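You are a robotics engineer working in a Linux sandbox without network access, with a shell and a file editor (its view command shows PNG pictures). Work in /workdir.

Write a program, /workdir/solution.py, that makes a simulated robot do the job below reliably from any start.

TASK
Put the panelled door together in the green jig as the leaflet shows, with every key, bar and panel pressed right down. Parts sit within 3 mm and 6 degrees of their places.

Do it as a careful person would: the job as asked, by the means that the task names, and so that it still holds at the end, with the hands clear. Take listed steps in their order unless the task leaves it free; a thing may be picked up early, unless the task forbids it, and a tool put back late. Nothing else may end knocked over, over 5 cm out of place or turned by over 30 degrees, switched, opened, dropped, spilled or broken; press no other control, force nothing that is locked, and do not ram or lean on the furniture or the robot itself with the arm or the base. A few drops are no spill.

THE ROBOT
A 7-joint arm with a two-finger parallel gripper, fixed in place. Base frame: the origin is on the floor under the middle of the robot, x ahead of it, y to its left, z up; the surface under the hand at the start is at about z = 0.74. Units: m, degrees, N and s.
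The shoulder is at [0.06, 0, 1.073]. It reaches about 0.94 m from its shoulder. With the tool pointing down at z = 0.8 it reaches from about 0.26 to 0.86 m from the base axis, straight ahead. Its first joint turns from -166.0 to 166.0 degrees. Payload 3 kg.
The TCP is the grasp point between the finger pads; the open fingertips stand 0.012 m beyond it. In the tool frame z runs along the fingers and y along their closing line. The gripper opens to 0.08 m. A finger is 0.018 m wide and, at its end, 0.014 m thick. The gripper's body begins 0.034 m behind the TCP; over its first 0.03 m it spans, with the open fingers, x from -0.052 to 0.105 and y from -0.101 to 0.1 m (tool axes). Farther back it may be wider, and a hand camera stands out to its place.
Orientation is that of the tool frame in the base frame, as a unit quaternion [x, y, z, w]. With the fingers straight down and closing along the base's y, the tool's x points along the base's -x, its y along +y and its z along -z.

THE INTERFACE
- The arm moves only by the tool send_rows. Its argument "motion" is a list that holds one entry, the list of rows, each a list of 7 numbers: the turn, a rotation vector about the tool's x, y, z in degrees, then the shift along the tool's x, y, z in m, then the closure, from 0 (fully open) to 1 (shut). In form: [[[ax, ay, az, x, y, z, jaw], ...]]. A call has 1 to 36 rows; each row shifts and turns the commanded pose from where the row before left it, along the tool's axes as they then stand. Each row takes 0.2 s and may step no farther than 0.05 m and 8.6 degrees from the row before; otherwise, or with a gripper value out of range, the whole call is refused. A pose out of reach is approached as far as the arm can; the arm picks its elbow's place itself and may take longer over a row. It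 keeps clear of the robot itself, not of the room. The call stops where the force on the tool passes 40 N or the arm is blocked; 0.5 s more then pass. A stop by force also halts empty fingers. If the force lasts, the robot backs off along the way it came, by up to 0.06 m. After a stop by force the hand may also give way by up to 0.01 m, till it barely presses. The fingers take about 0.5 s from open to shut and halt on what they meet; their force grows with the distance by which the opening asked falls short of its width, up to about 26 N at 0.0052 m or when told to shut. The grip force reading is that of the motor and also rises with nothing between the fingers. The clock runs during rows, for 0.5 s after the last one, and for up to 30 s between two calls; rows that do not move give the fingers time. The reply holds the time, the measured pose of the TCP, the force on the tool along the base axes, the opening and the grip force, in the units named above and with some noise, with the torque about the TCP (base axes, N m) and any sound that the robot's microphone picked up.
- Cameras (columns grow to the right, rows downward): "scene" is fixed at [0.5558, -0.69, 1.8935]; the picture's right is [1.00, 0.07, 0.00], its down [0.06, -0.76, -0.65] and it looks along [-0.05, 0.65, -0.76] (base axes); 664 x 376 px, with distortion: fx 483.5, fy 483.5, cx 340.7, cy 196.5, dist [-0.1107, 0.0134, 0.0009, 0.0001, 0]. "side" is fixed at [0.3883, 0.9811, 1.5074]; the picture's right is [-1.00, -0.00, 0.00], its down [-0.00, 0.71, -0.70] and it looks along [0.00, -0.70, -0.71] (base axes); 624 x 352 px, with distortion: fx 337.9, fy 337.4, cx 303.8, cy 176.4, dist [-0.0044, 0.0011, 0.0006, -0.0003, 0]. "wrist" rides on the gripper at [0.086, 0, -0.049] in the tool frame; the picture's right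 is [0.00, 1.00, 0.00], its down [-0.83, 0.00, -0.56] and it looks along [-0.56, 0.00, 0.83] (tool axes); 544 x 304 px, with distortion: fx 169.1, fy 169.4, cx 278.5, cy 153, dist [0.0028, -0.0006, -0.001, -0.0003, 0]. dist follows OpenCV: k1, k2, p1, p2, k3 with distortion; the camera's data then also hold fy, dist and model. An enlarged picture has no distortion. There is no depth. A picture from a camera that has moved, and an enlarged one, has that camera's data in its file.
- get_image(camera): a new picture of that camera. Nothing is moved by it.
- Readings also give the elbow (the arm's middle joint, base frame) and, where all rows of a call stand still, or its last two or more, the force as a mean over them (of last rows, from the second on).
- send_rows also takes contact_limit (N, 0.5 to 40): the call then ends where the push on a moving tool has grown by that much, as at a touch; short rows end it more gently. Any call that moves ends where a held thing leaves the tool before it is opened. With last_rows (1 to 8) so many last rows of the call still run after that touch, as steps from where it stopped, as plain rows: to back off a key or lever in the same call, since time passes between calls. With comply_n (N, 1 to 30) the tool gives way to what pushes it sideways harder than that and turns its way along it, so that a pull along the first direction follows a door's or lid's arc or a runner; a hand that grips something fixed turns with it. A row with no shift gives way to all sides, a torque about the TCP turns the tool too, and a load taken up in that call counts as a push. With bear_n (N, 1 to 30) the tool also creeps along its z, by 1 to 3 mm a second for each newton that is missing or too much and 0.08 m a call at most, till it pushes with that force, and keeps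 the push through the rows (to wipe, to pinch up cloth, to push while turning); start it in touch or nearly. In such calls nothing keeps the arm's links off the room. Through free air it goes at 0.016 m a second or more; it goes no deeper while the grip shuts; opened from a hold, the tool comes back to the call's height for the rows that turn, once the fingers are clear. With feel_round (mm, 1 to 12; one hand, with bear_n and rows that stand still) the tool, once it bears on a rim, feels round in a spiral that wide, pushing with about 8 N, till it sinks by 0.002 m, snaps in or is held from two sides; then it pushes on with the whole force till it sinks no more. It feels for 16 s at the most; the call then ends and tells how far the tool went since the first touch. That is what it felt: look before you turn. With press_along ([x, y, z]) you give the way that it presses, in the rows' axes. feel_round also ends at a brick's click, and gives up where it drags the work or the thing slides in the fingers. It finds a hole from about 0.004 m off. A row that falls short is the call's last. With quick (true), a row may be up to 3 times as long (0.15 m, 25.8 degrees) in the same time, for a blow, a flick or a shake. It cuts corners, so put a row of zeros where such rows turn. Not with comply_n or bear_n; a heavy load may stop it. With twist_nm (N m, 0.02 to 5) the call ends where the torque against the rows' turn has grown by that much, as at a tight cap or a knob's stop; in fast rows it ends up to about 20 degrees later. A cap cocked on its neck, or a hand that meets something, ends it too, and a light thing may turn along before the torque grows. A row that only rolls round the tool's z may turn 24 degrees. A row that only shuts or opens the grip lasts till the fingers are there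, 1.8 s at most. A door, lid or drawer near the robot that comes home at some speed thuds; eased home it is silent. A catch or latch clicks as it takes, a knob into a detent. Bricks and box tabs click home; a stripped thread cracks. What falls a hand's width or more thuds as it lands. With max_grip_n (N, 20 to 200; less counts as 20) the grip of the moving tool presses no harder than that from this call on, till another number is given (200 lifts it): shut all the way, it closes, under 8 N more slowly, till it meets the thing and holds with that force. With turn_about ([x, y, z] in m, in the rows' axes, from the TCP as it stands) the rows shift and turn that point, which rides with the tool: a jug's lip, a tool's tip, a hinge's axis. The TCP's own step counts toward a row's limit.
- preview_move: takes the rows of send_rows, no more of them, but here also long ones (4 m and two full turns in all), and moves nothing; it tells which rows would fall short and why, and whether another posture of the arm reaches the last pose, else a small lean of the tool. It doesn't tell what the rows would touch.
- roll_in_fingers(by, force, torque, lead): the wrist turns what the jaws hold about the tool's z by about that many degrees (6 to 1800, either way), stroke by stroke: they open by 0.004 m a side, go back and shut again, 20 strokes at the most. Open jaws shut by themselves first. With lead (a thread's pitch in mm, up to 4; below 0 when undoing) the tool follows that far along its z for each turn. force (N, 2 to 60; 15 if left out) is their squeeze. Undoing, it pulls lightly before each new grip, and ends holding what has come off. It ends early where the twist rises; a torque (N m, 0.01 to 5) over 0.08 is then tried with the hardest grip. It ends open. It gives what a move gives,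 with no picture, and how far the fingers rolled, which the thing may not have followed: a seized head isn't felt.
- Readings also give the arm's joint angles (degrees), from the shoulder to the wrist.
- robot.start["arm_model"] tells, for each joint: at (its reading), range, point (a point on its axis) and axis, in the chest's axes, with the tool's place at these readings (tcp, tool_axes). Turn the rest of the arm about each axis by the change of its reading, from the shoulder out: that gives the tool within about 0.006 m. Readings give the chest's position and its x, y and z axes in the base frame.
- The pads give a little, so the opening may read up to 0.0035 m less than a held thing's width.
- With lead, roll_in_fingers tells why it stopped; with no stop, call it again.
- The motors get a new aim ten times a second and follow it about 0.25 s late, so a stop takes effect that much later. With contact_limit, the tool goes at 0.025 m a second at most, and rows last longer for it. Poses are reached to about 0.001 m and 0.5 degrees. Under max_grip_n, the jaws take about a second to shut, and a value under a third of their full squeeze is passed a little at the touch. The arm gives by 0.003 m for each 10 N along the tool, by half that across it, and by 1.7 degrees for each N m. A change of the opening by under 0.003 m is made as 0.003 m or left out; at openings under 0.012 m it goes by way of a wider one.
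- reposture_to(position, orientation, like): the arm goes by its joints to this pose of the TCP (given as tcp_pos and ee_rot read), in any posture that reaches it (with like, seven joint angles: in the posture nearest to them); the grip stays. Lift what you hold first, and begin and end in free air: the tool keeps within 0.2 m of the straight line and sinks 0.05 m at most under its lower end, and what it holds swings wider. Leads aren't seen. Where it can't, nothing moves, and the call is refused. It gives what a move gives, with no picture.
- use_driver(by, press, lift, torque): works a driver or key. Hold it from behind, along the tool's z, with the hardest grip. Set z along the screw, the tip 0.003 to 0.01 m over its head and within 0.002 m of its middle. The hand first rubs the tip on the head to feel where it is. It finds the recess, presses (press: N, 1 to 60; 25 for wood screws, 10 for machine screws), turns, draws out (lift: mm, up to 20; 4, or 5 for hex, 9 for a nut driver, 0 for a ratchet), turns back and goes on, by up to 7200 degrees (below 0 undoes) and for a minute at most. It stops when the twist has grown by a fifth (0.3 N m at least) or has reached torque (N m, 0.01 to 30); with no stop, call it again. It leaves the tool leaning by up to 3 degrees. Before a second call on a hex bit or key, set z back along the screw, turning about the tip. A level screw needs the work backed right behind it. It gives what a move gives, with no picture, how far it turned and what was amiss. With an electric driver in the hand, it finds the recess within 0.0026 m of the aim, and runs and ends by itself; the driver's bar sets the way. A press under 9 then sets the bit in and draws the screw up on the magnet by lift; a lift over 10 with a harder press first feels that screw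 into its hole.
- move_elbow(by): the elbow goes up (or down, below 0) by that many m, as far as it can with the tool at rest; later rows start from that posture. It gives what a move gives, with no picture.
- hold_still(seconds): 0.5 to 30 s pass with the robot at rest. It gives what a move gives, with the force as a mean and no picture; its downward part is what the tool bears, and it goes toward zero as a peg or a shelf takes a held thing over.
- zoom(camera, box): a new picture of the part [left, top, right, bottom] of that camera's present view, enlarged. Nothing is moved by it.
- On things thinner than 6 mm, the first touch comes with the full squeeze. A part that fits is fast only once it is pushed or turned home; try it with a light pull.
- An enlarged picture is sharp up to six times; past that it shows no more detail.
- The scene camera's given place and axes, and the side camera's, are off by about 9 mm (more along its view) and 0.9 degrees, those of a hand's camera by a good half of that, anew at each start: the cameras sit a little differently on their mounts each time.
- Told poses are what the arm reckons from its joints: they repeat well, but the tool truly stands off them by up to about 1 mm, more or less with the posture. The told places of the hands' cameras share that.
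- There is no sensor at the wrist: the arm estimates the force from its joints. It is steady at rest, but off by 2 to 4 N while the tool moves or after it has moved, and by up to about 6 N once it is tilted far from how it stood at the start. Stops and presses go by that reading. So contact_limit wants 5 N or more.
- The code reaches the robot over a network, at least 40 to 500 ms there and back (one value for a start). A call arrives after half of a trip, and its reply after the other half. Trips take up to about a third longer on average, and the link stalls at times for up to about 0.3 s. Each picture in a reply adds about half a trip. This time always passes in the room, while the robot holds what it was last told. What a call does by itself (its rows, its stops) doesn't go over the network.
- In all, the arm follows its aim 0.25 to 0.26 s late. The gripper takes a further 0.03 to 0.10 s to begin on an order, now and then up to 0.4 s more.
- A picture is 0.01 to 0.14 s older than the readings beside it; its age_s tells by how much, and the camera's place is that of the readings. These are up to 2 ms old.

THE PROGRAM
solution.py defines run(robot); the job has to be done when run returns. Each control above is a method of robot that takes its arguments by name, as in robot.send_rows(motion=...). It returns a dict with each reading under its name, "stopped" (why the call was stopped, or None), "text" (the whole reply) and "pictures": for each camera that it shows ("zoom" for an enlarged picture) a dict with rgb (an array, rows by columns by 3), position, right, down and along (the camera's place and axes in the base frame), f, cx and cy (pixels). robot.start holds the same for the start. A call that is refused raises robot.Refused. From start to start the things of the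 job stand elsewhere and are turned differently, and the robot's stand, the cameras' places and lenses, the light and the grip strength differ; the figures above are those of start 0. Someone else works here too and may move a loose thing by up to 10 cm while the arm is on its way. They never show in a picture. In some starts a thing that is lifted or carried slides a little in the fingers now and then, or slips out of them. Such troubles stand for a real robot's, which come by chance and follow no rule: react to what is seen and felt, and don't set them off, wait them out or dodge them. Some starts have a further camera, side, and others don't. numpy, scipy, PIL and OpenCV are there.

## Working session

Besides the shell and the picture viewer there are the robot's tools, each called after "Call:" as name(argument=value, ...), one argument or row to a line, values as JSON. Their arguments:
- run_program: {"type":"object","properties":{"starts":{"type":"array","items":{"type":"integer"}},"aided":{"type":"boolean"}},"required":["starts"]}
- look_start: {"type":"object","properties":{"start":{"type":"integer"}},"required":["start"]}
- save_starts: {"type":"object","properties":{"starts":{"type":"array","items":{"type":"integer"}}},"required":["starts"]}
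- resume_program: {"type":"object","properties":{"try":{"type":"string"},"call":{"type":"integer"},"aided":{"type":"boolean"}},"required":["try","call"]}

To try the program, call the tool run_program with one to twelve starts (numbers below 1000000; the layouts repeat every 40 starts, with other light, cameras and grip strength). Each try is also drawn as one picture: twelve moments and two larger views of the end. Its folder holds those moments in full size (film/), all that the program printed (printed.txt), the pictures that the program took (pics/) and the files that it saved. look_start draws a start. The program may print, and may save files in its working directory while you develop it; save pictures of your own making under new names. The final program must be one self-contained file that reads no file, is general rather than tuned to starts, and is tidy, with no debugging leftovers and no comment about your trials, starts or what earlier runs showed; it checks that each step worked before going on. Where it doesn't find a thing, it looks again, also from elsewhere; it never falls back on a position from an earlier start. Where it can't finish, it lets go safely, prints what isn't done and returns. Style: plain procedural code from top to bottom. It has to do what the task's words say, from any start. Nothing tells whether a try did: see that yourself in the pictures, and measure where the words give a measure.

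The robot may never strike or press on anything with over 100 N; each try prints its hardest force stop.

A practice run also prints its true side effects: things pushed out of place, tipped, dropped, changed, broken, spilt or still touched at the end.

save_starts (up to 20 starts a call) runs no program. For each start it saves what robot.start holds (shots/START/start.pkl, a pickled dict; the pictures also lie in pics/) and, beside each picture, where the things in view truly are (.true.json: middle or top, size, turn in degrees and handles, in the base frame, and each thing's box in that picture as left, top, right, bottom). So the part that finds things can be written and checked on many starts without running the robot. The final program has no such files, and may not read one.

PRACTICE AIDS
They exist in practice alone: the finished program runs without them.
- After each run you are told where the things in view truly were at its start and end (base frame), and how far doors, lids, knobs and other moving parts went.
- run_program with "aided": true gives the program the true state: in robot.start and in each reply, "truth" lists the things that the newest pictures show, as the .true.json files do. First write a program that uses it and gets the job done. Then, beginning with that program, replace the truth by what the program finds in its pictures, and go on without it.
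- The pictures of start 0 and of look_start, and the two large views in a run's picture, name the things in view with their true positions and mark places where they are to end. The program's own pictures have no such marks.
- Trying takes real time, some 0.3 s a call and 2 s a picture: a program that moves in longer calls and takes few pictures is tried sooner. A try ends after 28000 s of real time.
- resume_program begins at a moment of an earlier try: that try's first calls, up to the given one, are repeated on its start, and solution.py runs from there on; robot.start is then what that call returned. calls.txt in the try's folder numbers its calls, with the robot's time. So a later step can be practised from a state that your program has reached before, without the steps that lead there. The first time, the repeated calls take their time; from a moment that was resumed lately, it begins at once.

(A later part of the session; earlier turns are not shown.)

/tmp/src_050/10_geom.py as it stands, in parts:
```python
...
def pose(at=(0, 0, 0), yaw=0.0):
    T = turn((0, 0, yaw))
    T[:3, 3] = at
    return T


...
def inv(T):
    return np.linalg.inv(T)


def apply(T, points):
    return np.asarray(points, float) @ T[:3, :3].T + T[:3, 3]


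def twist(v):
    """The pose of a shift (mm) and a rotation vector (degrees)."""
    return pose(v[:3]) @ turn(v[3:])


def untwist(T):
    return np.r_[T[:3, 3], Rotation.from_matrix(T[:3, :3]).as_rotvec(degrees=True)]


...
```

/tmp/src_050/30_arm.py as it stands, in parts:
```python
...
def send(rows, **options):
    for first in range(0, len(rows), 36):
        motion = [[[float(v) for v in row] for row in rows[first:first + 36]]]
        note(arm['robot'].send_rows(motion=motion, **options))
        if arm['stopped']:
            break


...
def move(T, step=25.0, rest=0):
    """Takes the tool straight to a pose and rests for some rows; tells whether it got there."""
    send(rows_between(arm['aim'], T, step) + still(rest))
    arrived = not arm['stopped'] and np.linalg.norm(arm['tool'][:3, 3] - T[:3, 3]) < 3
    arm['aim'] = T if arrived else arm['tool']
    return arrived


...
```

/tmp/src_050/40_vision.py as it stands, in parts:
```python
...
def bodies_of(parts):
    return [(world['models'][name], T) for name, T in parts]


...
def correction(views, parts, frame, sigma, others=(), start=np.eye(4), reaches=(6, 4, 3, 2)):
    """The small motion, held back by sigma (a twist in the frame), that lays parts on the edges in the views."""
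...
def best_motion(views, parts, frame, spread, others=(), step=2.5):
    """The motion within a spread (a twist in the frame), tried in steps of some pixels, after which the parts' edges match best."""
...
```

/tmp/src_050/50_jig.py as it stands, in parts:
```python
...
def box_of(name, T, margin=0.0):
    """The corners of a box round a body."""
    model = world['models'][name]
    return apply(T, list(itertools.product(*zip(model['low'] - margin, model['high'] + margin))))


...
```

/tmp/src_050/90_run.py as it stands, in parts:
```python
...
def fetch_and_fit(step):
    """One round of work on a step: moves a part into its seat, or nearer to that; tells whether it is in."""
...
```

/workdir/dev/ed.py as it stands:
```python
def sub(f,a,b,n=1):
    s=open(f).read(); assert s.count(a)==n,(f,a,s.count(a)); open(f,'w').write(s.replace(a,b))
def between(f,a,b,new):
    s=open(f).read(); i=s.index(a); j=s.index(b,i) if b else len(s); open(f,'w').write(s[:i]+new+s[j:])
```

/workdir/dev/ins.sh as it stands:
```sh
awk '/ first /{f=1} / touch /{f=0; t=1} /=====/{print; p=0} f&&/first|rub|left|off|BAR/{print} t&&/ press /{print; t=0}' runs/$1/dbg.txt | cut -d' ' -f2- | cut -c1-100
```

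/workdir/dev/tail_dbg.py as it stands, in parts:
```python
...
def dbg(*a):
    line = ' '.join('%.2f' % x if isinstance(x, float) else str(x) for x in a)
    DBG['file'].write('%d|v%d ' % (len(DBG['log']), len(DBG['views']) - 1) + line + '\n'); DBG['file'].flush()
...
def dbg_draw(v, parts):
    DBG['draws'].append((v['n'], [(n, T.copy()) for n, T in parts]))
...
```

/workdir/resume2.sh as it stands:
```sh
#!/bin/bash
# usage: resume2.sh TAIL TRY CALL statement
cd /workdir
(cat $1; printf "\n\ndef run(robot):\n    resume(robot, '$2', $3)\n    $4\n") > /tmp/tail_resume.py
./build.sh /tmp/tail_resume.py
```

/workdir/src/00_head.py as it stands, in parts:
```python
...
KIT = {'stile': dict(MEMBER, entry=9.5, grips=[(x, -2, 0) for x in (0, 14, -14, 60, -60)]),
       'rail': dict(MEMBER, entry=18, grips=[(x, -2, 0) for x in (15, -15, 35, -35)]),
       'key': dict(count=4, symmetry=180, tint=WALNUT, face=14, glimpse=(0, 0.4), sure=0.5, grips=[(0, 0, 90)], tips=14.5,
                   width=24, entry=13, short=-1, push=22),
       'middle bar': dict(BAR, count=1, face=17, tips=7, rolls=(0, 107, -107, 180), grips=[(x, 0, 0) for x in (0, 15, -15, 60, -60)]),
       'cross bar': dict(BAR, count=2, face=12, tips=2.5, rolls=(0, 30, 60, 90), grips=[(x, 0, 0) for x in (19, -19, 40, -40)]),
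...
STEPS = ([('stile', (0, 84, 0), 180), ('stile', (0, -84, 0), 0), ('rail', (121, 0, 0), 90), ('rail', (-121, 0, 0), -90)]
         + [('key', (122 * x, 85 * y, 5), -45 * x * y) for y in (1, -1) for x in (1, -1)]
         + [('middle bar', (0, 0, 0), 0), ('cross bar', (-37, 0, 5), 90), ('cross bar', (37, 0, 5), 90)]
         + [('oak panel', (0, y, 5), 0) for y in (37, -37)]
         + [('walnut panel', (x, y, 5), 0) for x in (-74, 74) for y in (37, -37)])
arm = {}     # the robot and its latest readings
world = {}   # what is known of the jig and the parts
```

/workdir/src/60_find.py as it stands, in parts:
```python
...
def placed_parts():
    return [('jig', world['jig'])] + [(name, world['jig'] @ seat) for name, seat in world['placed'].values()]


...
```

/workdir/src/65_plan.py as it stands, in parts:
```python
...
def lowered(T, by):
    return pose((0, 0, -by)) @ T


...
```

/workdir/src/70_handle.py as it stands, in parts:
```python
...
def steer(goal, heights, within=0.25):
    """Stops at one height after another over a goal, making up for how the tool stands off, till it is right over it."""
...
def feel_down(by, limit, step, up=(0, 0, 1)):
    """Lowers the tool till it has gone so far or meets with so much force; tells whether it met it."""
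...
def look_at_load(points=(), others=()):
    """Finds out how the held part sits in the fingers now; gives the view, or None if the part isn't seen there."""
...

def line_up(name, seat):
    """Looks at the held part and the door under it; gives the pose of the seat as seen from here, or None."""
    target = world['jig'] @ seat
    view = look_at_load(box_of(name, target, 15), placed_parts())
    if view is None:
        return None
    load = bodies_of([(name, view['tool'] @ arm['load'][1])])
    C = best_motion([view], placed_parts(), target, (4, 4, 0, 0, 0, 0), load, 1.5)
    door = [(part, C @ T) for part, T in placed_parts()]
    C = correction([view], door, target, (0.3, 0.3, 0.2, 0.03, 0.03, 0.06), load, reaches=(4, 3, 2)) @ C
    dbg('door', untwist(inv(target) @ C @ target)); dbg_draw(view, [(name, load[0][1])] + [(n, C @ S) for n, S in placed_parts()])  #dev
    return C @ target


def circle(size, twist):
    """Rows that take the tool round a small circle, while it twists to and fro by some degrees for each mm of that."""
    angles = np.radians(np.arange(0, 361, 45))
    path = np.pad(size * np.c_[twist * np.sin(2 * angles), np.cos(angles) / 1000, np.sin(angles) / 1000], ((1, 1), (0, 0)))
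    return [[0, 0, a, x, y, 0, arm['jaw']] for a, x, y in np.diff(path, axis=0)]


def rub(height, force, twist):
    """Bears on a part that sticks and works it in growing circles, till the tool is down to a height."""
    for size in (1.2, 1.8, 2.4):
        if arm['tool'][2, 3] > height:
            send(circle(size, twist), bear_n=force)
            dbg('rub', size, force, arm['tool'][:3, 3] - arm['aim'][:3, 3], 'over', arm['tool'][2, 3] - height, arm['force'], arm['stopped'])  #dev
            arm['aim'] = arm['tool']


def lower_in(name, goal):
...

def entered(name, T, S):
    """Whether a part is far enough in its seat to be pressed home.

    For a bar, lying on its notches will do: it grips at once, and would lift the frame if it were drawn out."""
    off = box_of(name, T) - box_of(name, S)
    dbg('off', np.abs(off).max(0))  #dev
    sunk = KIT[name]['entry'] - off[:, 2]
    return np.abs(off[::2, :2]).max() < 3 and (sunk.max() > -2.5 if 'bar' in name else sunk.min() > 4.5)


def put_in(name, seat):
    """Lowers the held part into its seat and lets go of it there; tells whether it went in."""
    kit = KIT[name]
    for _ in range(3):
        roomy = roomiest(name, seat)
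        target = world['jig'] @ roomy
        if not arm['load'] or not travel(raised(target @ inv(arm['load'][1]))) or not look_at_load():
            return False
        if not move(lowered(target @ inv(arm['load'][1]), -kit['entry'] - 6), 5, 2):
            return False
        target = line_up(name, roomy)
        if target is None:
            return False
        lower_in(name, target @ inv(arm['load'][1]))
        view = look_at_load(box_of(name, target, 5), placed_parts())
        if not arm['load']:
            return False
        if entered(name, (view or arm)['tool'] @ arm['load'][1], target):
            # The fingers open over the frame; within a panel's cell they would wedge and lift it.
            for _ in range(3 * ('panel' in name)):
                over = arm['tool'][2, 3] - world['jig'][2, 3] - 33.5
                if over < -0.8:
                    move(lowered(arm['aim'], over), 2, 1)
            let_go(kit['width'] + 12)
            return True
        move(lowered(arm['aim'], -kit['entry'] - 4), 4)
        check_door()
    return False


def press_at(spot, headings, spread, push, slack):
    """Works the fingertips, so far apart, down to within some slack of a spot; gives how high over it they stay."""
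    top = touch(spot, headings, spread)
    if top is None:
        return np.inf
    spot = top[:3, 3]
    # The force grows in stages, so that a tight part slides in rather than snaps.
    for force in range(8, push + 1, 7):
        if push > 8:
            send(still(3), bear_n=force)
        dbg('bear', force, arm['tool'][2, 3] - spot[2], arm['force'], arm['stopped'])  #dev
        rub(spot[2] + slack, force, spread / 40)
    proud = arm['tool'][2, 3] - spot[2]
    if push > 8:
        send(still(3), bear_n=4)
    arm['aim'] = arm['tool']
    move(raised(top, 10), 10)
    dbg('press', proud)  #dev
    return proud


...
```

```bash
cd /workdir && cat > /tmp/e.py <<'EOF'
exec(open('dev/ed.py').read())
f = 'src/70_handle.py'
between(f, 'def line_up(name, seat):', 'def rub(height', '''def line_up(name, seat):
    """Looks at the held part and the door under it; gives the poses of the part and its seat as seen from here, or None."""
    target = world['jig'] @ seat
    view = look_at_load(box_of(name, target, 15), placed_parts())
    if view is None:
        return None
    T = view['tool'] @ arm['load'][1]
    load = bodies_of([(name, T)])
    C = best_motion([view], placed_parts(), target, (4, 4, 0, 0, 0, 0), load, 1.5)
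    door = [(part, C @ S) for part, S in placed_parts()]
    C = correction([view], door, target, (0.3, 0.3, 0.2, 0.03, 0.03, 0.06), load, reaches=(4, 3, 2)) @ C
    dbg('door', untwist(inv(target) @ C @ target)); dbg_draw(view, [(name, T)] + [(n, C @ S) for n, S in placed_parts()])  #dev
    return T, C @ target


def nudge(name, seat):
    """Shifts a bar that rests in the mouths of its notches, till neither end is seen to lie on an edge."""
    for _ in range(4):
        seen = line_up(name, seat)
        if seen is None:
            return
        T, target = seen
        dbg('first nudge', apply(inv(target) @ T, (world['models'][name]['high'][0], 0, 0)), apply(inv(target) @ T, (-world['models'][name]['high'][0], 0, 0)), arm['force'])  #dev
        if np.abs(box_of(name, T) - box_of(name, target))[:, :2].max() < 0.75:
            return
        error = untwist(inv(target) @ T) * (1, 1, 0, 0, 0, 1)
        move(target @ twist(-1.3 * error) @ inv(target) @ arm['aim'], 0.7, 3)


''')
between(f, 'def rub(height', 'def entered(', '''def rub(height, force):
    """Bears on a part that sticks and works it in growing circles, till the tool is down to a height."""
    angles = np.radians(np.arange(0, 361, 45))
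    circle = np.diff(np.pad(np.c_[np.cos(angles), np.sin(angles)] / 1000, ((1, 1), (0, 0))), axis=0)
    for size in (1.2, 1.8, 2.4):
        if arm['tool'][2, 3] > height:
            send([[0, 0, 0, x, y, 0, arm['jaw']] for x, y in size * circle], bear_n=force)
            dbg('rub', size, force, arm['tool'][:3, 3] - arm['aim'][:3, 3], 'over', arm['tool'][2, 3] - height, arm['force'], arm['stopped'])  #dev
            arm['aim'] = arm['tool']


def lower_in(name, seat, goal):
    """Takes the tool from just over a seat down towards its goal."""
    kit = KIT[name]
    # A rail starts a little outward, so that it slides down between the mitres.
    outward = pose(-1.3 * (goal @ arm['load'][1])[:3, 1] * (name == 'rail'))
    if not steer(lowered(outward @ goal, -kit['entry']), (4.5, 3, 2, 3, 2)):
        return
    if name == 'rail' and not feel_down(arm['tool'][2, 3] - goal[2, 3] - 12.5, 8, 1.5):
        steer(goal, (12, 11.5, 11))
    if 'bar' in name:
        feel_down(arm['tool'][2, 3] - goal[2, 3] - 11, 8, 1.5)
        nudge(name, seat)
    lowest = goal[2, 3] + kit['short']
    if arm['load']:
        feel_down(arm['tool'][2, 3] - lowest, 10, 1.5)
    dbg('first', arm['tool'][2, 3] - goal[2, 3])  #dev
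    if arm['load']:
        rub(lowest + 3, 8)
    dbg('left', arm['tool'][2, 3] - goal[2, 3], untwist(inv(goal) @ arm['tool']))  #dev


''')
sub(f, '''        target = line_up(name, roomy)
        if target is None:
            return False
        lower_in(name, target @ inv(arm['load'][1]))
''', '''        seen = line_up(name, roomy)
        if seen is None:
            return False
        _, target = seen
        lower_in(name, roomy, target @ inv(arm['load'][1]))
''')
sub(f, "rub(spot[2] + slack, force, spread / 40)", "rub(spot[2] + slack, force)")
EOF
python /tmp/e.py; grep -n "rub(" /tmp/src_050/70_handle.py; sed -n '/^def rub/,/^def lower_in/p' /tmp/src_050/70_handle.py; cat dev/ed.py
```

```text
192:def rub(height, force, twist=0.0):
217:        rub(lowest + 3, 8)
272:        rub(spot[2] + slack, force, spread / 40)
def rub(height, force, twist=0.0):
    """Bears on a part that sticks and works it in growing circles and twists, till the tool is down to a height."""
    angles = np.radians(np.arange(0, 361, 45))
    for size in (1.2, 1.8, 2.4):
        if arm['tool'][2, 3] > height:
            path = np.pad(size * np.c_[twist * np.sin(2 * angles), np.cos(angles) / 1000, np.sin(angles) / 1000], ((1, 1), (0, 0)))
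            send([[0, 0, a, x, y, 0, arm['jaw']] for a, x, y in np.diff(path, axis=0)], bear_n=force)
            dbg('rub', size, force, arm['tool'][:3, 3] - arm['aim'][:3, 3], 'over', arm['tool'][2, 3] - height, arm['force'], arm['stopped'])  #dev
            arm['aim'] = arm['tool']


def lower_in(name, goal):
def sub(f,a,b,n=1):
    s=open(f).read(); assert s.count(a)==n,(f,a,s.count(a)); open(f,'w').write(s.replace(a,b))
def between(f,a,b,new):
    s=open(f).read(); i=s.index(a); j=s.index(b,i) if b else len(s); open(f,'w').write(s[:i]+new+s[j:])
```

```bash
cd /workdir && cat > /tmp/e.py <<'EOF'
exec(open('dev/ed.py').read())
f = 'src/70_handle.py'
old = open('/tmp/src_050/70_handle.py').read()
between(f, 'def rub(height', 'def lower_in(', old[old.index('def rub(height'):old.index('def lower_in(')])
sub(f, "rub(spot[2] + slack, force)", "rub(spot[2] + slack, force, spread / 40)")
EOF
python /tmp/e.py
cat > dev/tail_m.py <<'EOF'


real_lower = lower_in
OFFS = {}


def lower_in(name, seat, goal):
    if name in OFFS and OFFS[name]:
        x, y, yaw = OFFS[name].pop(0)
        P = goal @ arm['load'][1]
        goal = P @ pose((x, y, 0), yaw) @ inv(P) @ goal
    real_lower(name, seat, goal)


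def trial(steps, middle, cross=()):
    OFFS.update({'middle bar': list(middle), 'cross bar': list(cross)})
    for step in steps:
        dbg('=====', step, STEPS[step][0])
        print(step, fetch_and_fit(step))
EOF
./resume2.sh dev/tail_m.py 050_start12 372 "trial((8,9,10), [(0,-0.5,-0.35)], [(0,0.6,0.5),(0.9,0,0)])"
```

```text
1738 solution.py
```

Call:
resume_program(
  try="050_start12",
  call=372,
  aided=true,
)

```text
start 12: the program ran to its end; ended at 797 s after 190 calls; force stops 0; side effects: none; picture: runs/058_start12/film.png
truly, at the start (base frame, m): long mitred stile middle [0.16, 0.539, 0.757], turned 44.0 degrees; short mitred rail middle [0.285, 0.471, 0.757], turned 44.0 degrees; short cross bar middle [0.626, 0.025, 0.754], turned 45.0 degrees; long mitred stile middle [0.208, 0.49, 0.757], turned 44.0 degrees; short mitred rail middle [0.333, 0.423, 0.757], turned 44.0 degrees; short cross bar middle [0.654, -0.003, 0.754], turned 45.0 degrees; long middle bar middle [0.609, 0.07, 0.757], turned 45.0 degrees; walnut panel middle [0.66, -0.15, 0.758], turned -45.0 degrees; walnut panel middle [0.766, -0.044, 0.758], turned -45.0 degrees; oak panel middle [0.713, -0.097, 0.758], turned -45.0 degrees; oak panel middle [0.779, 0.073, 0.758], turned -45.0 degrees; walnut panel middle [0.819, 0.009, 0.758], turned -45.0 degrees; walnut panel middle [0.602, -0.107, 0.758], turned -45.0 degrees; butterfly key middle [0.16, 0.339, 0.76], turned -56.0 degrees; butterfly key middle [0.199, 0.299, 0.76], turned -48.0 degrees; butterfly key middle [0.192, 0.371, 0.76], turned -40.0 degrees
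truly, at the end (base frame, m): long mitred stile middle [0.404, 0.207, 0.763], turned -45.0 degrees; short mitred rail middle [0.379, 0.352, 0.763], turned -135.0 degrees; short cross bar middle [0.438, 0.292, 0.765], turned 45.0 degrees; long mitred stile middle [0.524, 0.325, 0.763], turned 135.0 degrees; short mitred rail middle [0.55, 0.181, 0.763], turned 45.0 degrees; short cross bar middle [0.49, 0.24, 0.765], turned 45.0 degrees; long middle bar middle [0.464, 0.266, 0.763], turned 135.0 degrees; walnut panel middle [0.66, -0.15, 0.758], turned -45.0 degrees; walnut panel middle [0.766, -0.044, 0.758], turned -45.0 degrees; oak panel middle [0.713, -0.097, 0.758], turned -45.0 degrees; oak panel middle [0.779, 0.073, 0.758], turned -45.0 degrees; walnut panel middle [0.819, 0.009, 0.758], turned -45.0 degrees; walnut panel middle [0.602, -0.107, 0.758], turned -45.0 degrees; butterfly key middle [0.318, 0.292, 0.771], turned -90.0 degrees; butterfly key middle [0.438, 0.413, 0.772], turned 0.0 degrees; butterfly key middle [0.49, 0.12, 0.771], turned 0.0 degrees
8 True
9 True
10 True
real 782 s; cpu 23 s; MB 205 calls 190 placed 11
```

```bash
cd /workdir; bash dev/ins.sh 058_start12
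```

```text
===== 8 middle bar
first nudge [112.07  -1.86  12.24] [-111.92   -0.28   11.61] [ 0.2 -0.1  3.4]
BAR M (10, 12) send_rows
first nudge [111.53   0.01  11.21] [-112.47   -0.23   10.81] [0.1 0.1 1.5]
BAR M (9, 11) send_rows
first 10.17
left 10.17 [  0.24   0.94 -10.17   0.11  -0.03  -0.4 ]
off [ 0.38  0.35 10.44]
BAR M (6, 6) send_rows
BAR M (0, 0) send_rows
press -0.12
press -0.10
press -0.00
===== 9 cross bar
first nudge [75.72  2.41 13.  ] [-74.66  -0.21  12.61] [0.1 0.5 1.2]
first nudge [74.82 -0.55 13.05] [-75.58   0.12  12.59] [0.1 0.7 0.2]
first 12.56
BAR XA (3, 3) send_rows
rub 1.20 8 [-0.3 -0.5 -9.4] over -8.84 [-0.5 -0.4  1.4] None
left 3.16 [ 0.73 -1.06 -3.16  0.05 -0.04  1.23]
BAR XA (2, 3) zoom
off [0.4  1.15 3.97]
BAR XA (0, 0) send_rows
press -0.17
press 0.06
press 0.14
===== 10 cross bar
first nudge [76.51  0.55 12.41] [-73.89   0.48  12.1 ] [0.4 0.  2.5]
BAR XB (12, 12) send_rows
first nudge [75.94  0.91 12.29] [-74.45   0.24  12.13] [2.5 3.9 1.8]
first nudge [74.37  0.46 11.95] [-76.03  -0.19  11.81] [2.5 4.1 1.8]
first nudge [74.43  0.11 12.06] [-75.97   0.17  11.86] [1.3 2.6 2.4]
BAR XB (11, 12) send_rows
first 11.24
left 11.24 [  1.96  -0.46 -11.24  -0.02  -0.3    0.53]
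off [ 0.89  0.93 11.75]
BAR XB (1, 11) send_rows
press -0.24
press 0.06
press 0.04
```

```bash
cd /workdir && sed -i 's/\[:, :2\].max() < 0.75:/[:, :2].max() < 0.85:/' src/70_handle.py && cat src/60_find.py
```

```text
# ---------------------------------------------------------------- finding the loose parts

def placed_parts():
    return [('jig', world['jig'])] + [(name, world['jig'] @ seat) for name, seat in world['placed'].values()]


def fixed_parts():
    return placed_parts() + [('leaflet', world['leaflet'])]


def tint(view, name):
    """A picture in which the part's wood is brighter than table and mats."""
    return np.log(cv2.GaussianBlur(view['image'], (0, 0), 0.8) + 8) @ np.float32(KIT[name]['tint'])


def table_area(view, ground):
    """Which points of a plan view lie within the blue table top."""
    pixels = project(view, ground)
    r, g, b = np.log(sample(cv2.blur(view['image'], (5, 5)), pixels) + 8).transpose(2, 0, 1)
    seen = in_picture(view, pixels, 2)
    cool = cv2.erode(np.uint8(seen & (r - b < min(np.percentile((r - b)[seen], 10) + 0.15, 0.15))), np.ones((3, 3)))
    area = np.zeros(seen.shape, np.uint8)
    if cool.any():
        cv2.fillConvexPoly(area, cv2.convexHull(cv2.findNonZero(cool)), 1)
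    return seen & (cv2.dilate(area, np.ones((5, 5))) > 0)


def plan_view(view, name, ground):
    """A plan in which a part's wood is bright, unless it belongs to the jig, to a part in it or to the leaflet."""
    plan, eye = sample(tint(view, name), project(view, ground)), view['eye'][:3, 3]
    jig, *door, leaflet = fixed_parts()
    layers = [(-14, [leaflet]), (-1, [jig]), (1, [jig])]
    layers += [(1, [(n, T) for n, T in door if KIT[n]['tint'] == wood]) for wood in (MAPLE, OAK, WALNUT)]
    shows = np.zeros(plan.shape, int)
    for number, (height, parts) in enumerate(layers, 1):
        behind = eye + (ground - eye) * (world['jig'][2, 3] + height - eye[2]) / (ground[0, 0, 2] - eye[2])
        shows.flat[hidden(behind.reshape(-1, 3), eye, bodies_of(parts))] = number
    for number in np.unique(shows):
        plan[shows == number] -= np.median(plan[shows == number])
    return plan * (shows != 1)


def candidates(view, name, middle, loose):
    """Level poses at which a view's colours suggest a part, on the table or on the door, best first, with their contrast."""
    model, step, eye = world['models'][name], 2.0, view['eye'][:3, 3]
    height = KIT[name]['face']
    ground = grid(pose((*middle[:2], MAT_HEIGHT + height)), 320, step)
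    local = grid(np.eye(4), step * (model['high'][0] // step + 12), step, height - 0.1)
    body = inside(model, local)
    ring = cv2.dilate(np.uint8(body), np.ones((9, 9))) - cv2.dilate(np.uint8(body), np.ones((3, 3)))
    yaws = range(0, KIT[name]['symmetry'], int(np.clip(300 / model['high'][0], 2, 15)))
    score, yaws = best_matches(plan_view(view, name, ground), np.float32(body / body.sum() - ring / ring.sum()), yaws)
    peaks = (score == cv2.dilate(score, np.ones((7, 7)))) & (score > 0.2) & table_area(view, ground)
    spots, score, yaws = ground[peaks], score[peaks], yaws[peaks]
    free = ~hidden(spots, eye, bodies_of(loose + [('leaflet', world['leaflet'])]) + view['fingers'])
    for k in sorted(np.flatnonzero(free), key=lambda k: -score[k]):
        T = pose(spots[k] - (0, 0, height), yaws[k])
        rise = settled(name, T)[2, 3] - MAT_HEIGHT
        yield settled(name, pose((eye - spots[k]) * rise / (eye - spots[k])[2]) @ T), score[k]


def overlaps(name, T, parts):
    core = apply(T, world['models'][name]['core'])
    return any(inside(m, apply(inv(S), core)).mean() > 0.15 for m, S in bodies_of(parts)
               if np.linalg.norm(S[:3, 3] - T[:3, 3]) < m['high'][0] + world['models'][name]['high'][0] + 50)


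def mistaken(views, name, T, agreed, others):
    """Whether the shorter part of the same build, laid against either end, explains the views much better."""
    shorter = {'stile': 'rail', 'middle bar': 'cross bar'}.get(name)
    if shorter is None:
        return False
    length, _, height = world['models'][name]['high'] - world['models'][shorter]['high']
    return any(fit(views, shorter, T @ pose((x, 0, height)), (2, 1, 1, 1, 1, 1), others)[1] > agreed + 0.22
               for x in (length, -length))


def glimpsed(view, name, T, others):
    """A part's pose near a rough one, as a wide view has it, and how well the view agrees; a key is too small to tell."""
    spread, fits = (10 + 0.16 * world['models'][name]['high'][0], 7, 0, 0, 0, 3), []
    turns = [(0, 0, 180 * k) for k in range(1 + (KIT[name]['symmetry'] == 360))] + [(a, 0, 0) for a in KIT[name].get('rolls', ())[1:]]
    for degrees in turns if name != 'key' else ():
        if not degrees[0] or fits[0][1] < 0.7:
            S = settled(name, about_centre(name, T, degrees))
            S = search([view], name, S, spread, frame=pose(centre_of(name, T) - T[:3, 3]) @ T, step=1.3)
            fits.append(fit([view], name, S, (3, 3, 3, 3, 2, 3), bodies_of(others), reaches=(3, 2)))
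    return max(fits, key=lambda f: f[1], default=(T, 1.0))


def parts_in(view, names, middle):
    """The loose parts of these kinds that a wide view shows."""
    found = []
    for name in names:
        missing = KIT[name]['count'] - sum(n == name for n, _ in placed_parts())
        known, tried, rated = fixed_parts() + found, [(n, T) for n, T in world['absent'] if n == name], []
        for T, contrast in candidates(view, name, middle, found) if missing else []:
            if len(rated) > missing + 3:
                break
            if not overlaps(name, T, known + tried):
                T, agreed = glimpsed(view, name, T, known)
                tried.append((name, T))
                rated.append((agreed, contrast, T))
        rated.sort(key=lambda r: -r[0] ** 2 * r[1])
        if rated: dbg('rated', name, ' '.join('%.2f/%.2f' % r[:2] for r in rated))  #dev
        for agreed, contrast, T in rated:
            if (missing and np.greater((agreed, contrast), KIT[name]['glimpse']).all()
                    and not overlaps(name, T, fixed_parts() + found) and not mistaken([view], name, T, agreed, bodies_of(known))):
                found.append((name, T))
                missing -= 1
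    return found


def survey(name, near=None):
    """Looks over the table, from one place after another, till a part of this kind shows; first round a point, if given."""
    left = name in ('stile', 'rail', 'key')
    side, kinds = (-1, list(KIT)[:3]) if left else (1, list(KIT)[3:])
    if name == 'key':
        # A panel's corner could pass for a key, so the panels are found first.
        kinds[2:2] = ['oak panel', 'walnut panel']
    spots = [(360 * side, -10), (450 * side, 70), (280 * side, -110), (0, 0), (-360 * side, -10)]
    for middle in [near] * (near is not None) + [apply(world['jig'], (x, y, 0)) for x, y in spots]:
        heading = bearing_of(middle)
        view = view_of(middle, grid(pose(middle, yaw_of(world['jig'])), 210, 420).reshape(-1, 3),
                       itertools.product((430, 390), (heading, heading + 180), (5, 15, 25, 35)))
        if view:
            found = parts_in(view, kinds, middle)
            dbg_draw(view, found)  #dev
            found.sort(key=lambda part: np.linalg.norm(part[1][:2, 3] - (0 if near is None else near[:2])))
            world['loose'] = found + [(n, T) for n, T in world['loose'] if n not in kinds]
            if any(n == name for n, _ in found):
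                return
    world['absent'] = []


def ground_under(points):
    """The height of the door or the jig, or else of the mats, under each point."""
    heights = np.full(len(points), float(MAT_HEIGHT))
    for model, T in bodies_of(placed_parts()):
        planes = model['planes']
        lo, hi = clip_lines(np.einsum('nc,kmc->nkm', apply(inv(T), points), planes[..., :3]) + planes[..., 3], planes[..., 2])
        heights = np.maximum(heights, np.where(hi > lo, points[:, 2:] + hi, 0).max(1))
    return heights


def settled(name, T):
    """Where a part that is let go in this pose comes to rest, flat or leaning, unless it topples."""
    points, centre = apply(T, world['models'][name]['points']), centre_of(name, T)
    sink, x, y = linprog((-1, 0, 0), np.c_[np.ones(len(points)), (centre - points)[:, :2]], points[:, 2] - ground_under(points),
                         bounds=[(None, None), (-0.3, 0.3), (-0.3, 0.3)]).x
    return pose(centre - (0, 0, sink)) @ turn(np.degrees((y, -x, 0))) @ pose(-centre) @ T


def about_centre(name, T, degrees):
    """A pose turned about the part's centre, by a rotation vector in its own frame."""
    centre = centre_of(name, np.eye(4))
    return T @ pose(centre) @ turn(degrees) @ pose(-centre)


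def notch_found(views, T):
    """A cross bar's pose, rolled by quarter turns till its notch lies where the views show a gap in its faces."""
    normals = np.repeat([(0, 0, 1), (0, 1, 0), (0, 0, -1), (0, -1, 0)], 4, 0)
    ring = normals * (0, 5.8, 6.5) + np.cross(normals, (1, 0, 0)) * np.tile((-4, -2, 2, 4), 4)[:, None]
    frame, gaps = T @ pose((0, 0, 6.5)), np.zeros(len(ring))
    lines = apply(frame, ring[:, None] + np.outer(range(-16, 17), (1, 0, 0)))
    for view in views:
        colours = np.log(sample(cv2.blur(view['image'], (2, 2)), project(view, lines)) + 8)
        plain = np.linspace(colours[:, :5].mean(1), colours[:, -5:].mean(1), colours.shape[1], axis=1)
        uneven = np.sort(np.linalg.norm(colours - plain, axis=2))[:, -3]
        facing = normals @ unit(apply(inv(frame), view['eye'][:3, 3]))
        gaps += np.maximum(facing - 0.25, 0) * np.clip(uneven / 0.13 - 1, -1, 1)
    roll = min((0, 90, 180, 270), key=lambda roll: gaps @ np.sign(apply(turn((-roll, 0, 0)), ring)[:, 2]))
    return about_centre('cross bar', T, (roll, 0, 0))


def best_pose(views, name, guess, others):
    """The pose near a guess that explains the views best, however the part lies, and how well it does."""
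    size = world['models'][name]['high'][0]
    spread = np.array([14, 14, 16, 0, 0, np.clip(400 / size, 4, 15)])
    level = pose(centre_of(name, guess), yaw_of(guess)) @ pose(-centre_of(name, np.eye(4)))
    starts = [[guess], [about_centre(name, level, (roll, 0, 0)) for roll in KIT[name].get('rolls', ())]]
    if name == 'key':
        starts += [[about_centre(name, level @ pose(yaw=yaw), lie) for yaw in range(0, 180, 30)]
                   for lie in ((0, 0, 0), (90, 0, 0), (0, 90, 0))]

    def refined(T, spread, step):
        frame = pose(centre_of(name, T), yaw_of(T))
        T = search(views, name, T, spread, others, frame, step)
        T = search(views, name, T, np.minimum(spread, (2, 2, 2, 5, 60 / size, 60 / size)), others, frame, step / 2)
        T, agreed = fit(views, name, T, (3, 3, 3, 5, 5, 5), others)
        for _ in range(2 * (name == 'cross bar')):
            T, agreed = fit(views, name, notch_found(views, T), (3, 3, 3, 5, 5, 5), others)
        return T, agreed * (corners_of(name, T)[:, 2].min() > TABLE_HEIGHT - 3.5 and not overlaps(name, T, placed_parts()))

    fits = []
    for group in starts:
        fits = sorted(fits + [refined(T, spread, 6) for T in group], key=lambda f: -f[1])
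        if fits[0][1] > 0.66:
            return fits[0]
    leaning = (*spread[:3] / 2, 30, np.clip(1200 / size, 10, 30), spread[5])
    for T in [guess] * (name != 'key') + [T for T, _ in fits[:4]]:
        fits = sorted(fits + [refined(T, leaning, 6)], key=lambda f: -f[1])
        if fits[0][1] > 0.66:
            break
    return fits[0]


def close_views(name, T, turns):
    """Views of a part from near by, from headings that are turned so far off the arm's own."""
    centre = centre_of(name, T)
    away = 130 + 0.7 * world['models'][name]['high'][0]
    views = [view_of(centre, box_of(name, T, 24),
                     itertools.product((away, away + 40), bearing_of(centre) + turned * np.array([1, 4, 2.5, 0]), (25, 12, 35, 45, 55)))
             for turned in turns]
    return [view for view in views if view]


def examine(name, guess, others):
    """The exact pose of a part that lies near the guess, and the views that show it; None if it isn't there."""
    top, looks = None if upright(guess) else guess[:3, 2], [(guess, 0.0, [])]
    for turns in ((-35, 35), (50, -20)):
        views = close_views(name, guess, turns)
        T, agreed = best_pose(views, name, guess, bodies_of(others)) if views else (guess, 0.0)
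        looks.append((T, agreed, views))
        dbg('examine', name, T[:3, 3], lean_of(T), agreed, 'moved', np.linalg.norm(centre_of(name, T) - centre_of(name, guess)))  #dev
        for view in views: dbg_draw(view, [(name, T)])  #dev
        if agreed < 0.3 or agreed > KIT[name]['sure'] + 0.12 and np.linalg.norm(centre_of(name, T) - centre_of(name, guess)) < 8:
            break
        guess = T
    T, agreed, views = max(looks, key=lambda look: look[1])
    if name == 'key' and world['spots'] and not upright(T):
        # A key's two ends look alike; one that has toppled off the mat lies with its top outward.
        top = unit(centre_of(name, T) - np.mean(world['spots'], 0)) if top is None else top
        T = T if T[:3, 2] @ (top + (0, 0, 2)) > 0 else about_centre(name, T, (180, 0, 0))
    return (T, views) if agreed > KIT[name]['sure'] and not mistaken(views, name, T, agreed, bodies_of(others)) else None


def locate(name):
    """Finds a loose part of a kind and takes it off the list; gives its exact pose and close views of it, or None."""
    near, fresh = None, False
    for _ in range(4):
        if not any(n == name for n, _ in world['loose']):
            survey(name, near)
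            fresh = True
        part = next((p for p in world['loose'] if p[0] == name), None)
        if part is None:
            return None
        world['loose'] = [p for p in world['loose'] if p is not part]
        found = examine(*part, placed_parts() + world['loose'])
        if found:
            return found
        if fresh:
            world['absent'].append(part)
        else:
            near, world['loose'] = np.r_[part[1][:2, 3], MAT_HEIGHT], []
    return None
```

```bash
cd /workdir && cat src/65_plan.py src/45_travel.py src/50_jig.py
```

```text
# ---------------------------------------------------------------- choosing grips

def lowered(T, by):
    return pose((0, 0, -by)) @ T


def corners_of(name, T):
    return apply(T, np.vstack(world['models'][name]['corners']))


def levelled(name, T, axis=2):
    """A part's pose turned, about its centre, the least way that lays it flat on a face, or a face square to another axis."""
    k = np.abs(T[axis, :3]).argmax()
    hinge = np.cross(np.eye(3)[k] * np.sign(T[axis, k]), T[axis, :3])
    return about_centre(name, T, unit(hinge) * np.degrees(np.arcsin(np.linalg.norm(hinge))))


def upright(T):
    return lean_of(T) < 40


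def approach(tool):
    """The steepest way up on which the open fingers slide along what is between them."""
    return unit(np.array([0, 0, 1]) - tool[:3, 1] * tool[2, 1])


def across(T):
    """The two headings of the hand at which the fingers close along a part's length, the handier one first."""
    return sorted(yaw_of(T) + np.array([90, -90]), key=lambda h: -np.cos(np.radians(h - bearing_of(T[:3, 3]) - 30)))


def room_round(tool, opening, parts):
    """How near the hand and its fingers come to any of the parts."""
    hand_bodies = [(world['models']['hand'], tool)] + fingers_at(tool, opening)
    points = [apply(T, np.vstack([model['points'], model['core']])) for model, T in bodies_of(parts)]
    points = np.vstack(points + [np.zeros((1, 3))])
    points = points[np.linalg.norm(points - tool[:3, 3], axis=1) < 200]
    return min(distance(model, apply(inv(T), points)).min(initial=99) for model, T in hand_bodies)


def can_stand(tool, opening, parts):
    """Whether the arm reaches a pose, with the hand clear of the table, the leaflet and the parts."""
    return (corners_of('hand', tool)[:, 2].min() > MAT_HEIGHT + 2 and off_leaflet(swept_points(tool, opening), 8)
            and posture(tool) is not None and room_round(tool, opening, parts) > 0.3)


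def plan_fitting(name, T, seat, others):
    """A grip (the tool in the part's frame) that serves both where the part lies and in its seat.

    Gives the grip, the width between the fingers, the play beside them and the seat, or None."""
    kit = KIT[name]
    for play in (10, 5) if upright(T) else ():
        plans = []
        for (x, y, heading), flip in itertools.product(kit['grips'], (0, 180)):
            grip = hand((x, y, kit['tips'] + 12), heading + flip)
            if can_stand(T @ grip, kit['width'] + play + world['wary'], others):
                for yaw in range(0, 360, kit['symmetry']):
                    put = world['jig'] @ seat @ pose((0, 0, max(kit['short'], 0)), yaw) @ grip
                    if can_stand(put, kit['width'] + 10, placed_parts()):
                        rolls = posture(T @ grip)[6] + 30, posture(put)[6] + 30
                        cost = np.abs(rolls).max() + 0.3 * np.ptp(rolls) + 9 * abs(x) + x
                        plans.append((cost, grip, kit['width'], play, seat @ pose(yaw=yaw)))
        if plans:
            return min(plans, key=lambda plan: plan[0])[1:]
    return None


def lifting_grips(name, T, tilts):
    """Grips, with their widths, by which a part can be lifted however it lies; tilted ones lean on the side away from the camera."""
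    model, kit = world['models'][name], KIT[name]
    for tilt, along, k, sign in itertools.product(tilts, dict.fromkeys(x for x, _, _ in kit['grips']), range(3), (1, -1)):
        if abs(T[2, k]) < 0.6:
            frame = pose(centre_of(name, T) + along * T[:3, 0])
            frame[:3, 1] = sign * T[:3, k]
            frame[:3, 2] = approach(frame)
            frame[:3, 0] = np.cross(frame[:3, 1], frame[:3, 2])
            points = apply(inv(frame) @ T, model['points'])
            x, y, z = points[np.abs(points[:, 0]) < 18].T
            tips = max(z.min() + 2.5, z.max() - model['high'][2] + kit['tips'])
            lift = 12 * np.cos(np.radians(tilt)) + 9.5 * np.sin(np.radians(abs(tilt)))
            shift = min(0.7 * x.max(), 9) * (tilt > 30)
            left, right = y[z > tips].min(), y[z > tips].max()
            if right - left < 65:
                yield inv(T) @ frame @ hand((shift, (left + right) / 2, tips + lift), 0, tilt), right - left


def resting_places(name, T, others):
    """Poses of the same lean as T on spots where other parts lay before, and that are free now."""
    spots = sorted(world['spots'], key=lambda spot: abs(np.linalg.norm(spot[:2] - arm['model']['shoulder']) - 540)
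                   + 0.2 * np.linalg.norm(spot - T[:3, 3]))
    reach = world['models'][name]['high'][0] + 30
    for spot in spots:
        if all(distance(model, apply(inv(S), spot + (0, 0, 8))) > reach for model, S in bodies_of(others)):
            for yaw in (0, 45, -45, 90, -90, 135, -135, 180):
                S = pose(yaw=yaw) @ T
                yield pose(spot - (*centre_of(name, S)[:2], corners_of(name, S)[:, 2].min())) @ S


def plan_tipping(name, T, others):
    """A move that stands a fallen key up by a turn of the hand; gives what plan_shifting does."""
    for grip, width in lifting_grips(name, T, (46, 45, 44)) if name == 'key' and not upright(T) else ():
        if (T[2, 2] < -0.7 or grip[2, 2] < -0.4) and can_stand(T @ grip, width + 8 + world['wary'], others):
            for angle in (84, 78, 72):
                for S in resting_places(name, levelled(name, T) @ grip @ turn((0, -angle, 0)) @ inv(grip), others):
                    if can_stand(S @ grip, width + 14, others):
                        return grip, width, 8, S
    return None


def plan_rolling(name, T, others):
    """The poses of the hand, 40 mm open, as a fingertip on the upper edge of an overturned bar rolls it over; or None."""
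    if 'bar' not in name or upright(T) or corners_of(name, T)[:, 2].min() > MAT_HEIGHT + 3 or abs(T[2, 0]) > 0.04:
        return None
    for turned, heading in itertools.product((0, 180), repeat=2):
        frame = pose(centre_of(name, T), yaw_of(T) + turned)
        corners = apply(inv(frame), corners_of(name, T)) * (0, 1, 1)
        pivot, edge = (corners[np.argmax(corners @ (0, 1, weight))] for weight in (-8, 8))
        arc = [pivot + apply(turn((-angle, 0, 0)), edge - pivot - (0, 3.6, 2.2)) for angle in range(0, 71, 10)]
        path = [frame @ hand(tip + (0, -20, 12), heading) for tip in [edge - (0, 3.6, 0), *arc, arc[-1] + (0, 8, 0)]]
        if T[:3, 2] @ frame[:3, 1] < 0.3 and all(can_stand(tool, 40, others) for tool in path[::3]):
            return path
    return None


def handy(name, T, seat, others):
    """Whether a part that lies so can be fitted, or else set upright."""
    return bool(plan_fitting(name, T, seat, others) or plan_tipping(name, T, others) or plan_rolling(name, T, others))


def plan_shifting(name, T, seat, others):
    """A move that lays a part where it is handier.

    Gives the grip, the width between the fingers, the play beside them and the part's next pose, or None."""
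    flat = levelled(name, T)
    places = (S for S in itertools.islice(resting_places(name, flat, others), 64) if handy(name, S, seat, others))
    places = list(itertools.islice(places, 16))
    # A part that can't be gripped square is gripped askew, and turns between the fingers.
    skews = [(about_centre(name, T, skew * T[2, :3]), 22) for skew in (10, -10, 20, -20, 30, -30, 40, -40) if KIT[name]['tint'] != MAPLE]
    for turned, play in [(T, 8), (T, 4), (flat, 16), (flat, 10)] + skews:
        for grip, width in lifting_grips(name, turned, (0, 15, -15, 25, 35, 41, 46)):
            for S in places if can_stand(turned @ grip, width + play + world['wary'], others) else ():
                if can_stand(S @ grip, width + 14, others):
                    return inv(T) @ turned @ grip, width, play, S
    return None


def plan_sliding(name, T, seat, others):
    """A short way along the table that takes a hemmed-in part to where it can be gripped, or None."""
    points = apply(T, world['models'][name]['points'])

    def gap(way):
        return min(distance(model, apply(inv(S), points + way)).min() for model, S in bodies_of(others))

    for length in (14, 28, 45, 70):
        ways = [apply(pose(yaw=yaw_of(T) + angle), (length, 0, 0)) for angle in range(0, 360, 30)]
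        for way in sorted(ways, key=gap, reverse=True):
            if (min(gap(share * way) for share in np.linspace(0.1, 1, 6)) > min(gap(0) - 0.5, 3)
                    and handy(name, pose(way - 6 * unit(way)) @ T, seat, others)):
                return way
    return None


# ---------------------------------------------------------------- moving about

def swept_points(tool, opening=None, load=None):
    """Points on the hand, its fingers and what it holds."""
    bodies = [(world['models']['hand'], tool)] + fingers_at(tool, arm['opening'] if opening is None else opening)
    if load:
        bodies.append((world['models'][load[0]], tool @ load[1]))
    return np.vstack([apply(T, np.vstack([model['points'][::3]] + model['corners'])) for model, T in bodies])


def off_leaflet(points, margin):
    x, y, z = apply(inv(world['leaflet']), points).T
    return not ((np.abs(x) < 211 + margin) & (y < 300 + margin) & (z < margin)).any()


def raised(T, extra=0.0):
    """The pose lifted till the hand and its load are over everything on the table."""
    lowest = swept_points(T, load=arm['load'])[:, 2].min()
    return pose((0, 0, max(0.0, CLEAR_HEIGHT + extra - lowest))) @ T


def free_way(postures):
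    """Whether the arm can go by its joints from each posture to the next, clear of the parts and the leaflet."""
    for a, b in zip(postures, postures[1:]):
        for share in np.linspace(0, 1, 3 + int(np.abs(b - a).max() / 5))[1:]:
            points = swept_points(forward(a + share * (b - a))[0], load=arm['load'])
            if points[:, 2].min() < CLEAR_HEIGHT - 6 or not off_leaflet(points, 6):
                return False
    return True


def ways_to(end):
    """The stops (pose and posture) of some ways to a pose: direct, in an arch, and round the leaflet."""
    last, front = (end, posture(end)), end.copy()
    yield [last]
    arch = (arm['joints'] + last[1]) / 2 - (0, 10, 0, 0, 0, 0, 0)
    yield [(forward(arch)[0], arch), last]
    front[:2, 3] = apply(world['jig'], (0, -50, 0))[:2]
    if posture(front) is not None:
        yield [(front, posture(front)), last]


def travel(T):
    """Takes the tool up, across and down to a pose; tells whether it got there."""
    for extra in (0, 12, 30, 70):
        start, end = raised(arm['aim'], extra), raised(T, extra)
        if posture(end) is None:
            continue
        if start[2, 3] > arm['aim'][2, 3] + 1 and not move(start, 12) and arm['stopped']:
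            return False
        for stops in ways_to(end):
            if free_way([arm['joints']] + [joints for _, joints in stops]):
                return all(swing(*stop) for stop in stops) and (end[2, 3] < T[2, 3] + 0.5 or move(T, 10))
    return False


def viewpoint(target, away, heading, slant):
    """The tool pose at which the camera has the target in the clear part of its picture, slant off the vertical."""
    tool = hand((0, 0, 0), heading)
    sight = apply(arm['mount'], unit(np.array([0, -0.2, 1])) * away) - arm['mount'][:3, 3]
    tool = hand((0, 0, 0), heading, np.degrees(np.arctan2(-sight[0], sight[2])) - slant)
    return pose(target - apply(tool, arm['mount'][:3, 3] + sight)) @ tool


def view_of(target, points, stands, most=4.0):
    """A view from the first of the stands (distance, heading, slant) that the arm can take, or None."""
    for stand in stands:
        T = viewpoint(np.array(target), *stand)
        joints = posture(T)
        if joints is not None and abs(joints[2]) < 1 and np.allclose(raised(T), T) and travel(T):
            return take('wrist', points, most)
    return None


# ---------------------------------------------------------------- the jig and the hand camera

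def best_matches(plan, pattern, yaws):
    """For each point of a plan view, how well a pattern matches at the best of the yaws, and that yaw."""
    best, at = np.full(plan.shape, -9, np.float32), np.zeros(plan.shape)
    for yaw in yaws:
        spin = cv2.getRotationMatrix2D((len(pattern) // 2,) * 2, -float(yaw), 1)
        score = cv2.filter2D(plan, -1, cv2.warpAffine(pattern, spin, pattern.shape), borderType=cv2.BORDER_REPLICATE)
        at[score > best] = yaw
        best = np.maximum(best, score)
    return best, at


def green_plate(view, middle, half):
    """The likeliest pose of the jig in a view, from its colour, and how well it matches."""
    ground = grid(pose((*middle, JIG_HEIGHT)), half, 5)
    pixels = project(view, ground)
    r, g, b = np.log(sample(cv2.blur(view['image'], (3, 3)), pixels) + 8).transpose(2, 0, 1)
    green = np.clip(np.minimum(g - r + 0.45 * (g - b) - 0.03, g - b - 0.08) / 0.1, 0, 1) * in_picture(view, pixels)
    local, model = grid(np.eye(4), 230, 5), world['models']['jig']
    bare = inside(model, local - (0, 0, 1)) & ~inside(model, local + (0, 0, 1))
    pattern = (2 * bare - 1.0 * inside(model, local - (0, 0, 1), 20)) / bare.sum()
    score, yaws = best_matches(green, pattern.astype(np.float32), range(0, 180, 2))
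    J = pose(ground.reshape(-1, 3)[score.argmax()], yaws.flat[score.argmax()])
    return J @ pose(yaw=180 * (J[:2, 1] @ J[:2, 3] < 0)), score.max()


def sighting(view, T):
    """The jig as one view has it: the tool's pose, the jig's pose in the camera, and the weight of that."""
    model = world['models']['jig']
    points, gain, _, weight = edge_equations(view, model, T, outline(view, model, T, [], 2.5), 2)
    A = jacobian_in(T, points, gain)
    spread = np.linalg.inv(A.T @ (A * weight[:, None])) + np.diag([0.2] * 3 + [0.03] * 3) ** 2
    return view['tool'], inv(view['eye']) @ T, np.linalg.cholesky(np.linalg.inv(spread)).T


def mount_misfit(x, J, sightings):
    J, mount = J @ twist(x[6:]), arm['told mount'] @ twist(x[:6])
    errors = [weight @ untwist(inv(tool @ mount @ seen) @ J) for tool, seen, weight in sightings]
    return np.hstack(errors + [x[:3] / 8, x[3:6], J[:2, 2] / 0.001])


def calibrate(views, J):
    """Finds the hand camera's true mount and the jig's pose from several views of the jig; None if they disagree."""
    turns = np.vstack([np.c_[np.eye(3), v['reading'][:3, :3]] for v in views] + [0.3 * np.eye(3, 6)])
    shifts = np.hstack([(v['told'] - v['reading'])[:3, 3] for v in views] + [np.zeros(3)])
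    arm['offset'], place = np.split(np.linalg.lstsq(turns, shifts, rcond=None)[0], 2)
    arm['told mount'] = arm['mount'] = pose(place)
    arm['mount'][:3, :3] = Rotation.from_matrix([(inv(v['reading']) @ v['told'])[:3, :3] for v in views]).mean().as_matrix()
    for doubt in (24, 8, 3, 0):
        sightings = []
        for view in views:
            mount_view(view)
            T = search([view], 'jig', J, doubt * np.array([1, 1, 0.7, 0, 0, 0.12]), step=1.5 + doubt / 10)
            T, agreed = fit([view], 'jig', T, (3, 3, 3, 0.3, 0.3, 1), reaches=(6, 4, 3, 2) if doubt > 3 else (3, 2))
            if agreed > 0.5:
                sightings.append(sighting(view, T))
        if len(sightings) < 3:
            return None
        best = least_squares(mount_misfit, np.zeros(12), args=(J, sightings), loss='soft_l1', f_scale=2)
        J, arm['mount'] = J @ twist(best.x[6:]), arm['told mount'] @ twist(best.x[:6])
    for view in views:
        mount_view(view)
    return J if len(sightings) > 3 and np.mean(best.fun ** 2) < 4 else None


def box_of(name, T, margin=0.0):
    """The corners of a box round a body."""
    model = world['models'][name]
    return apply(T, list(itertools.product(*zip(model['low'] - margin, model['high'] + margin))))


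def set_jig(J):
    """Takes a pose for the jig, and keeps the room behind it free till the leaflet is found."""
    world.update(jig=J, leaflet=J @ pose((0, 160, TABLE_HEIGHT - JIG_HEIGHT)) @ turn((60, 0, 0)))


def find_jig():
    """Finds the jig and the leaflet, and calibrates the hand camera on the jig; tells whether that worked."""
    cameras = [camera for camera in ('scene', 'side') if camera in arm['robot'].start['pictures']]
    for attempt in range(4):
        J, match = green_plate(take(cameras[attempt % len(cameras)]), (400, 0), 800)
        if match < 0.45:
            aside = hand((350, 300 * (-1) ** attempt, 1100), 0)
            swing(aside, posture(aside))
            continue
        set_jig(J)
        heading = yaw_of(J) + 90
        wide = view_of(J[:3, 3], None, itertools.product((390, 430, 350), (heading, bearing_of(J[:3, 3])), (8, 0, 18)))
        J, match = green_plate(wide, J[:2, 3], 300) if wide else (J, 0)
        if match < 0.45:
            continue
        set_jig(J)
        stands = ((-110, 0, (6, 16)), (110, 0, (6, 16)), (0, 0, (3, 13)), (0, 0, (32, 24, 16)), (0, 90, (24, 14, 4)),
                  (0, -70, (24, 14, 4)), (0, 170, (9, 18, 0)))
        views = [view_of(apply(J, (along, 0, 0)), box_of('jig', J, 15),
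                         itertools.product((270, 300, 330), [heading + turned + 7 * attempt], slants))
                 for along, turned, slants in stands]
        views = [view for view in views if view]
        J = calibrate(views, J) if len(views) > 3 else None
        if J is not None:
            set_jig(J)
            mount_view(wide)
            foot = J @ pose((0, 205, TABLE_HEIGHT - JIG_HEIGHT))
            T = search([wide], 'leaflet', foot @ turn((60, 0, 0)), (110, 60, 0, 0, 0, 14), frame=foot, step=3)
            T, agreed = fit([wide] + views, 'leaflet', T, (9, 9, 1, 1, 0.2, 3), frame=foot, reaches=(8, 6, 4, 3))
            dbg('leaflet', (inv(J) @ T)[:3, 3], agreed, 'J', J[:3, 3], 'X', untwist(inv(arm['told mount']) @ arm['mount']))  #dev
            if agreed > 0.2:
                world['leaflet'] = T
            return True
    return False
```

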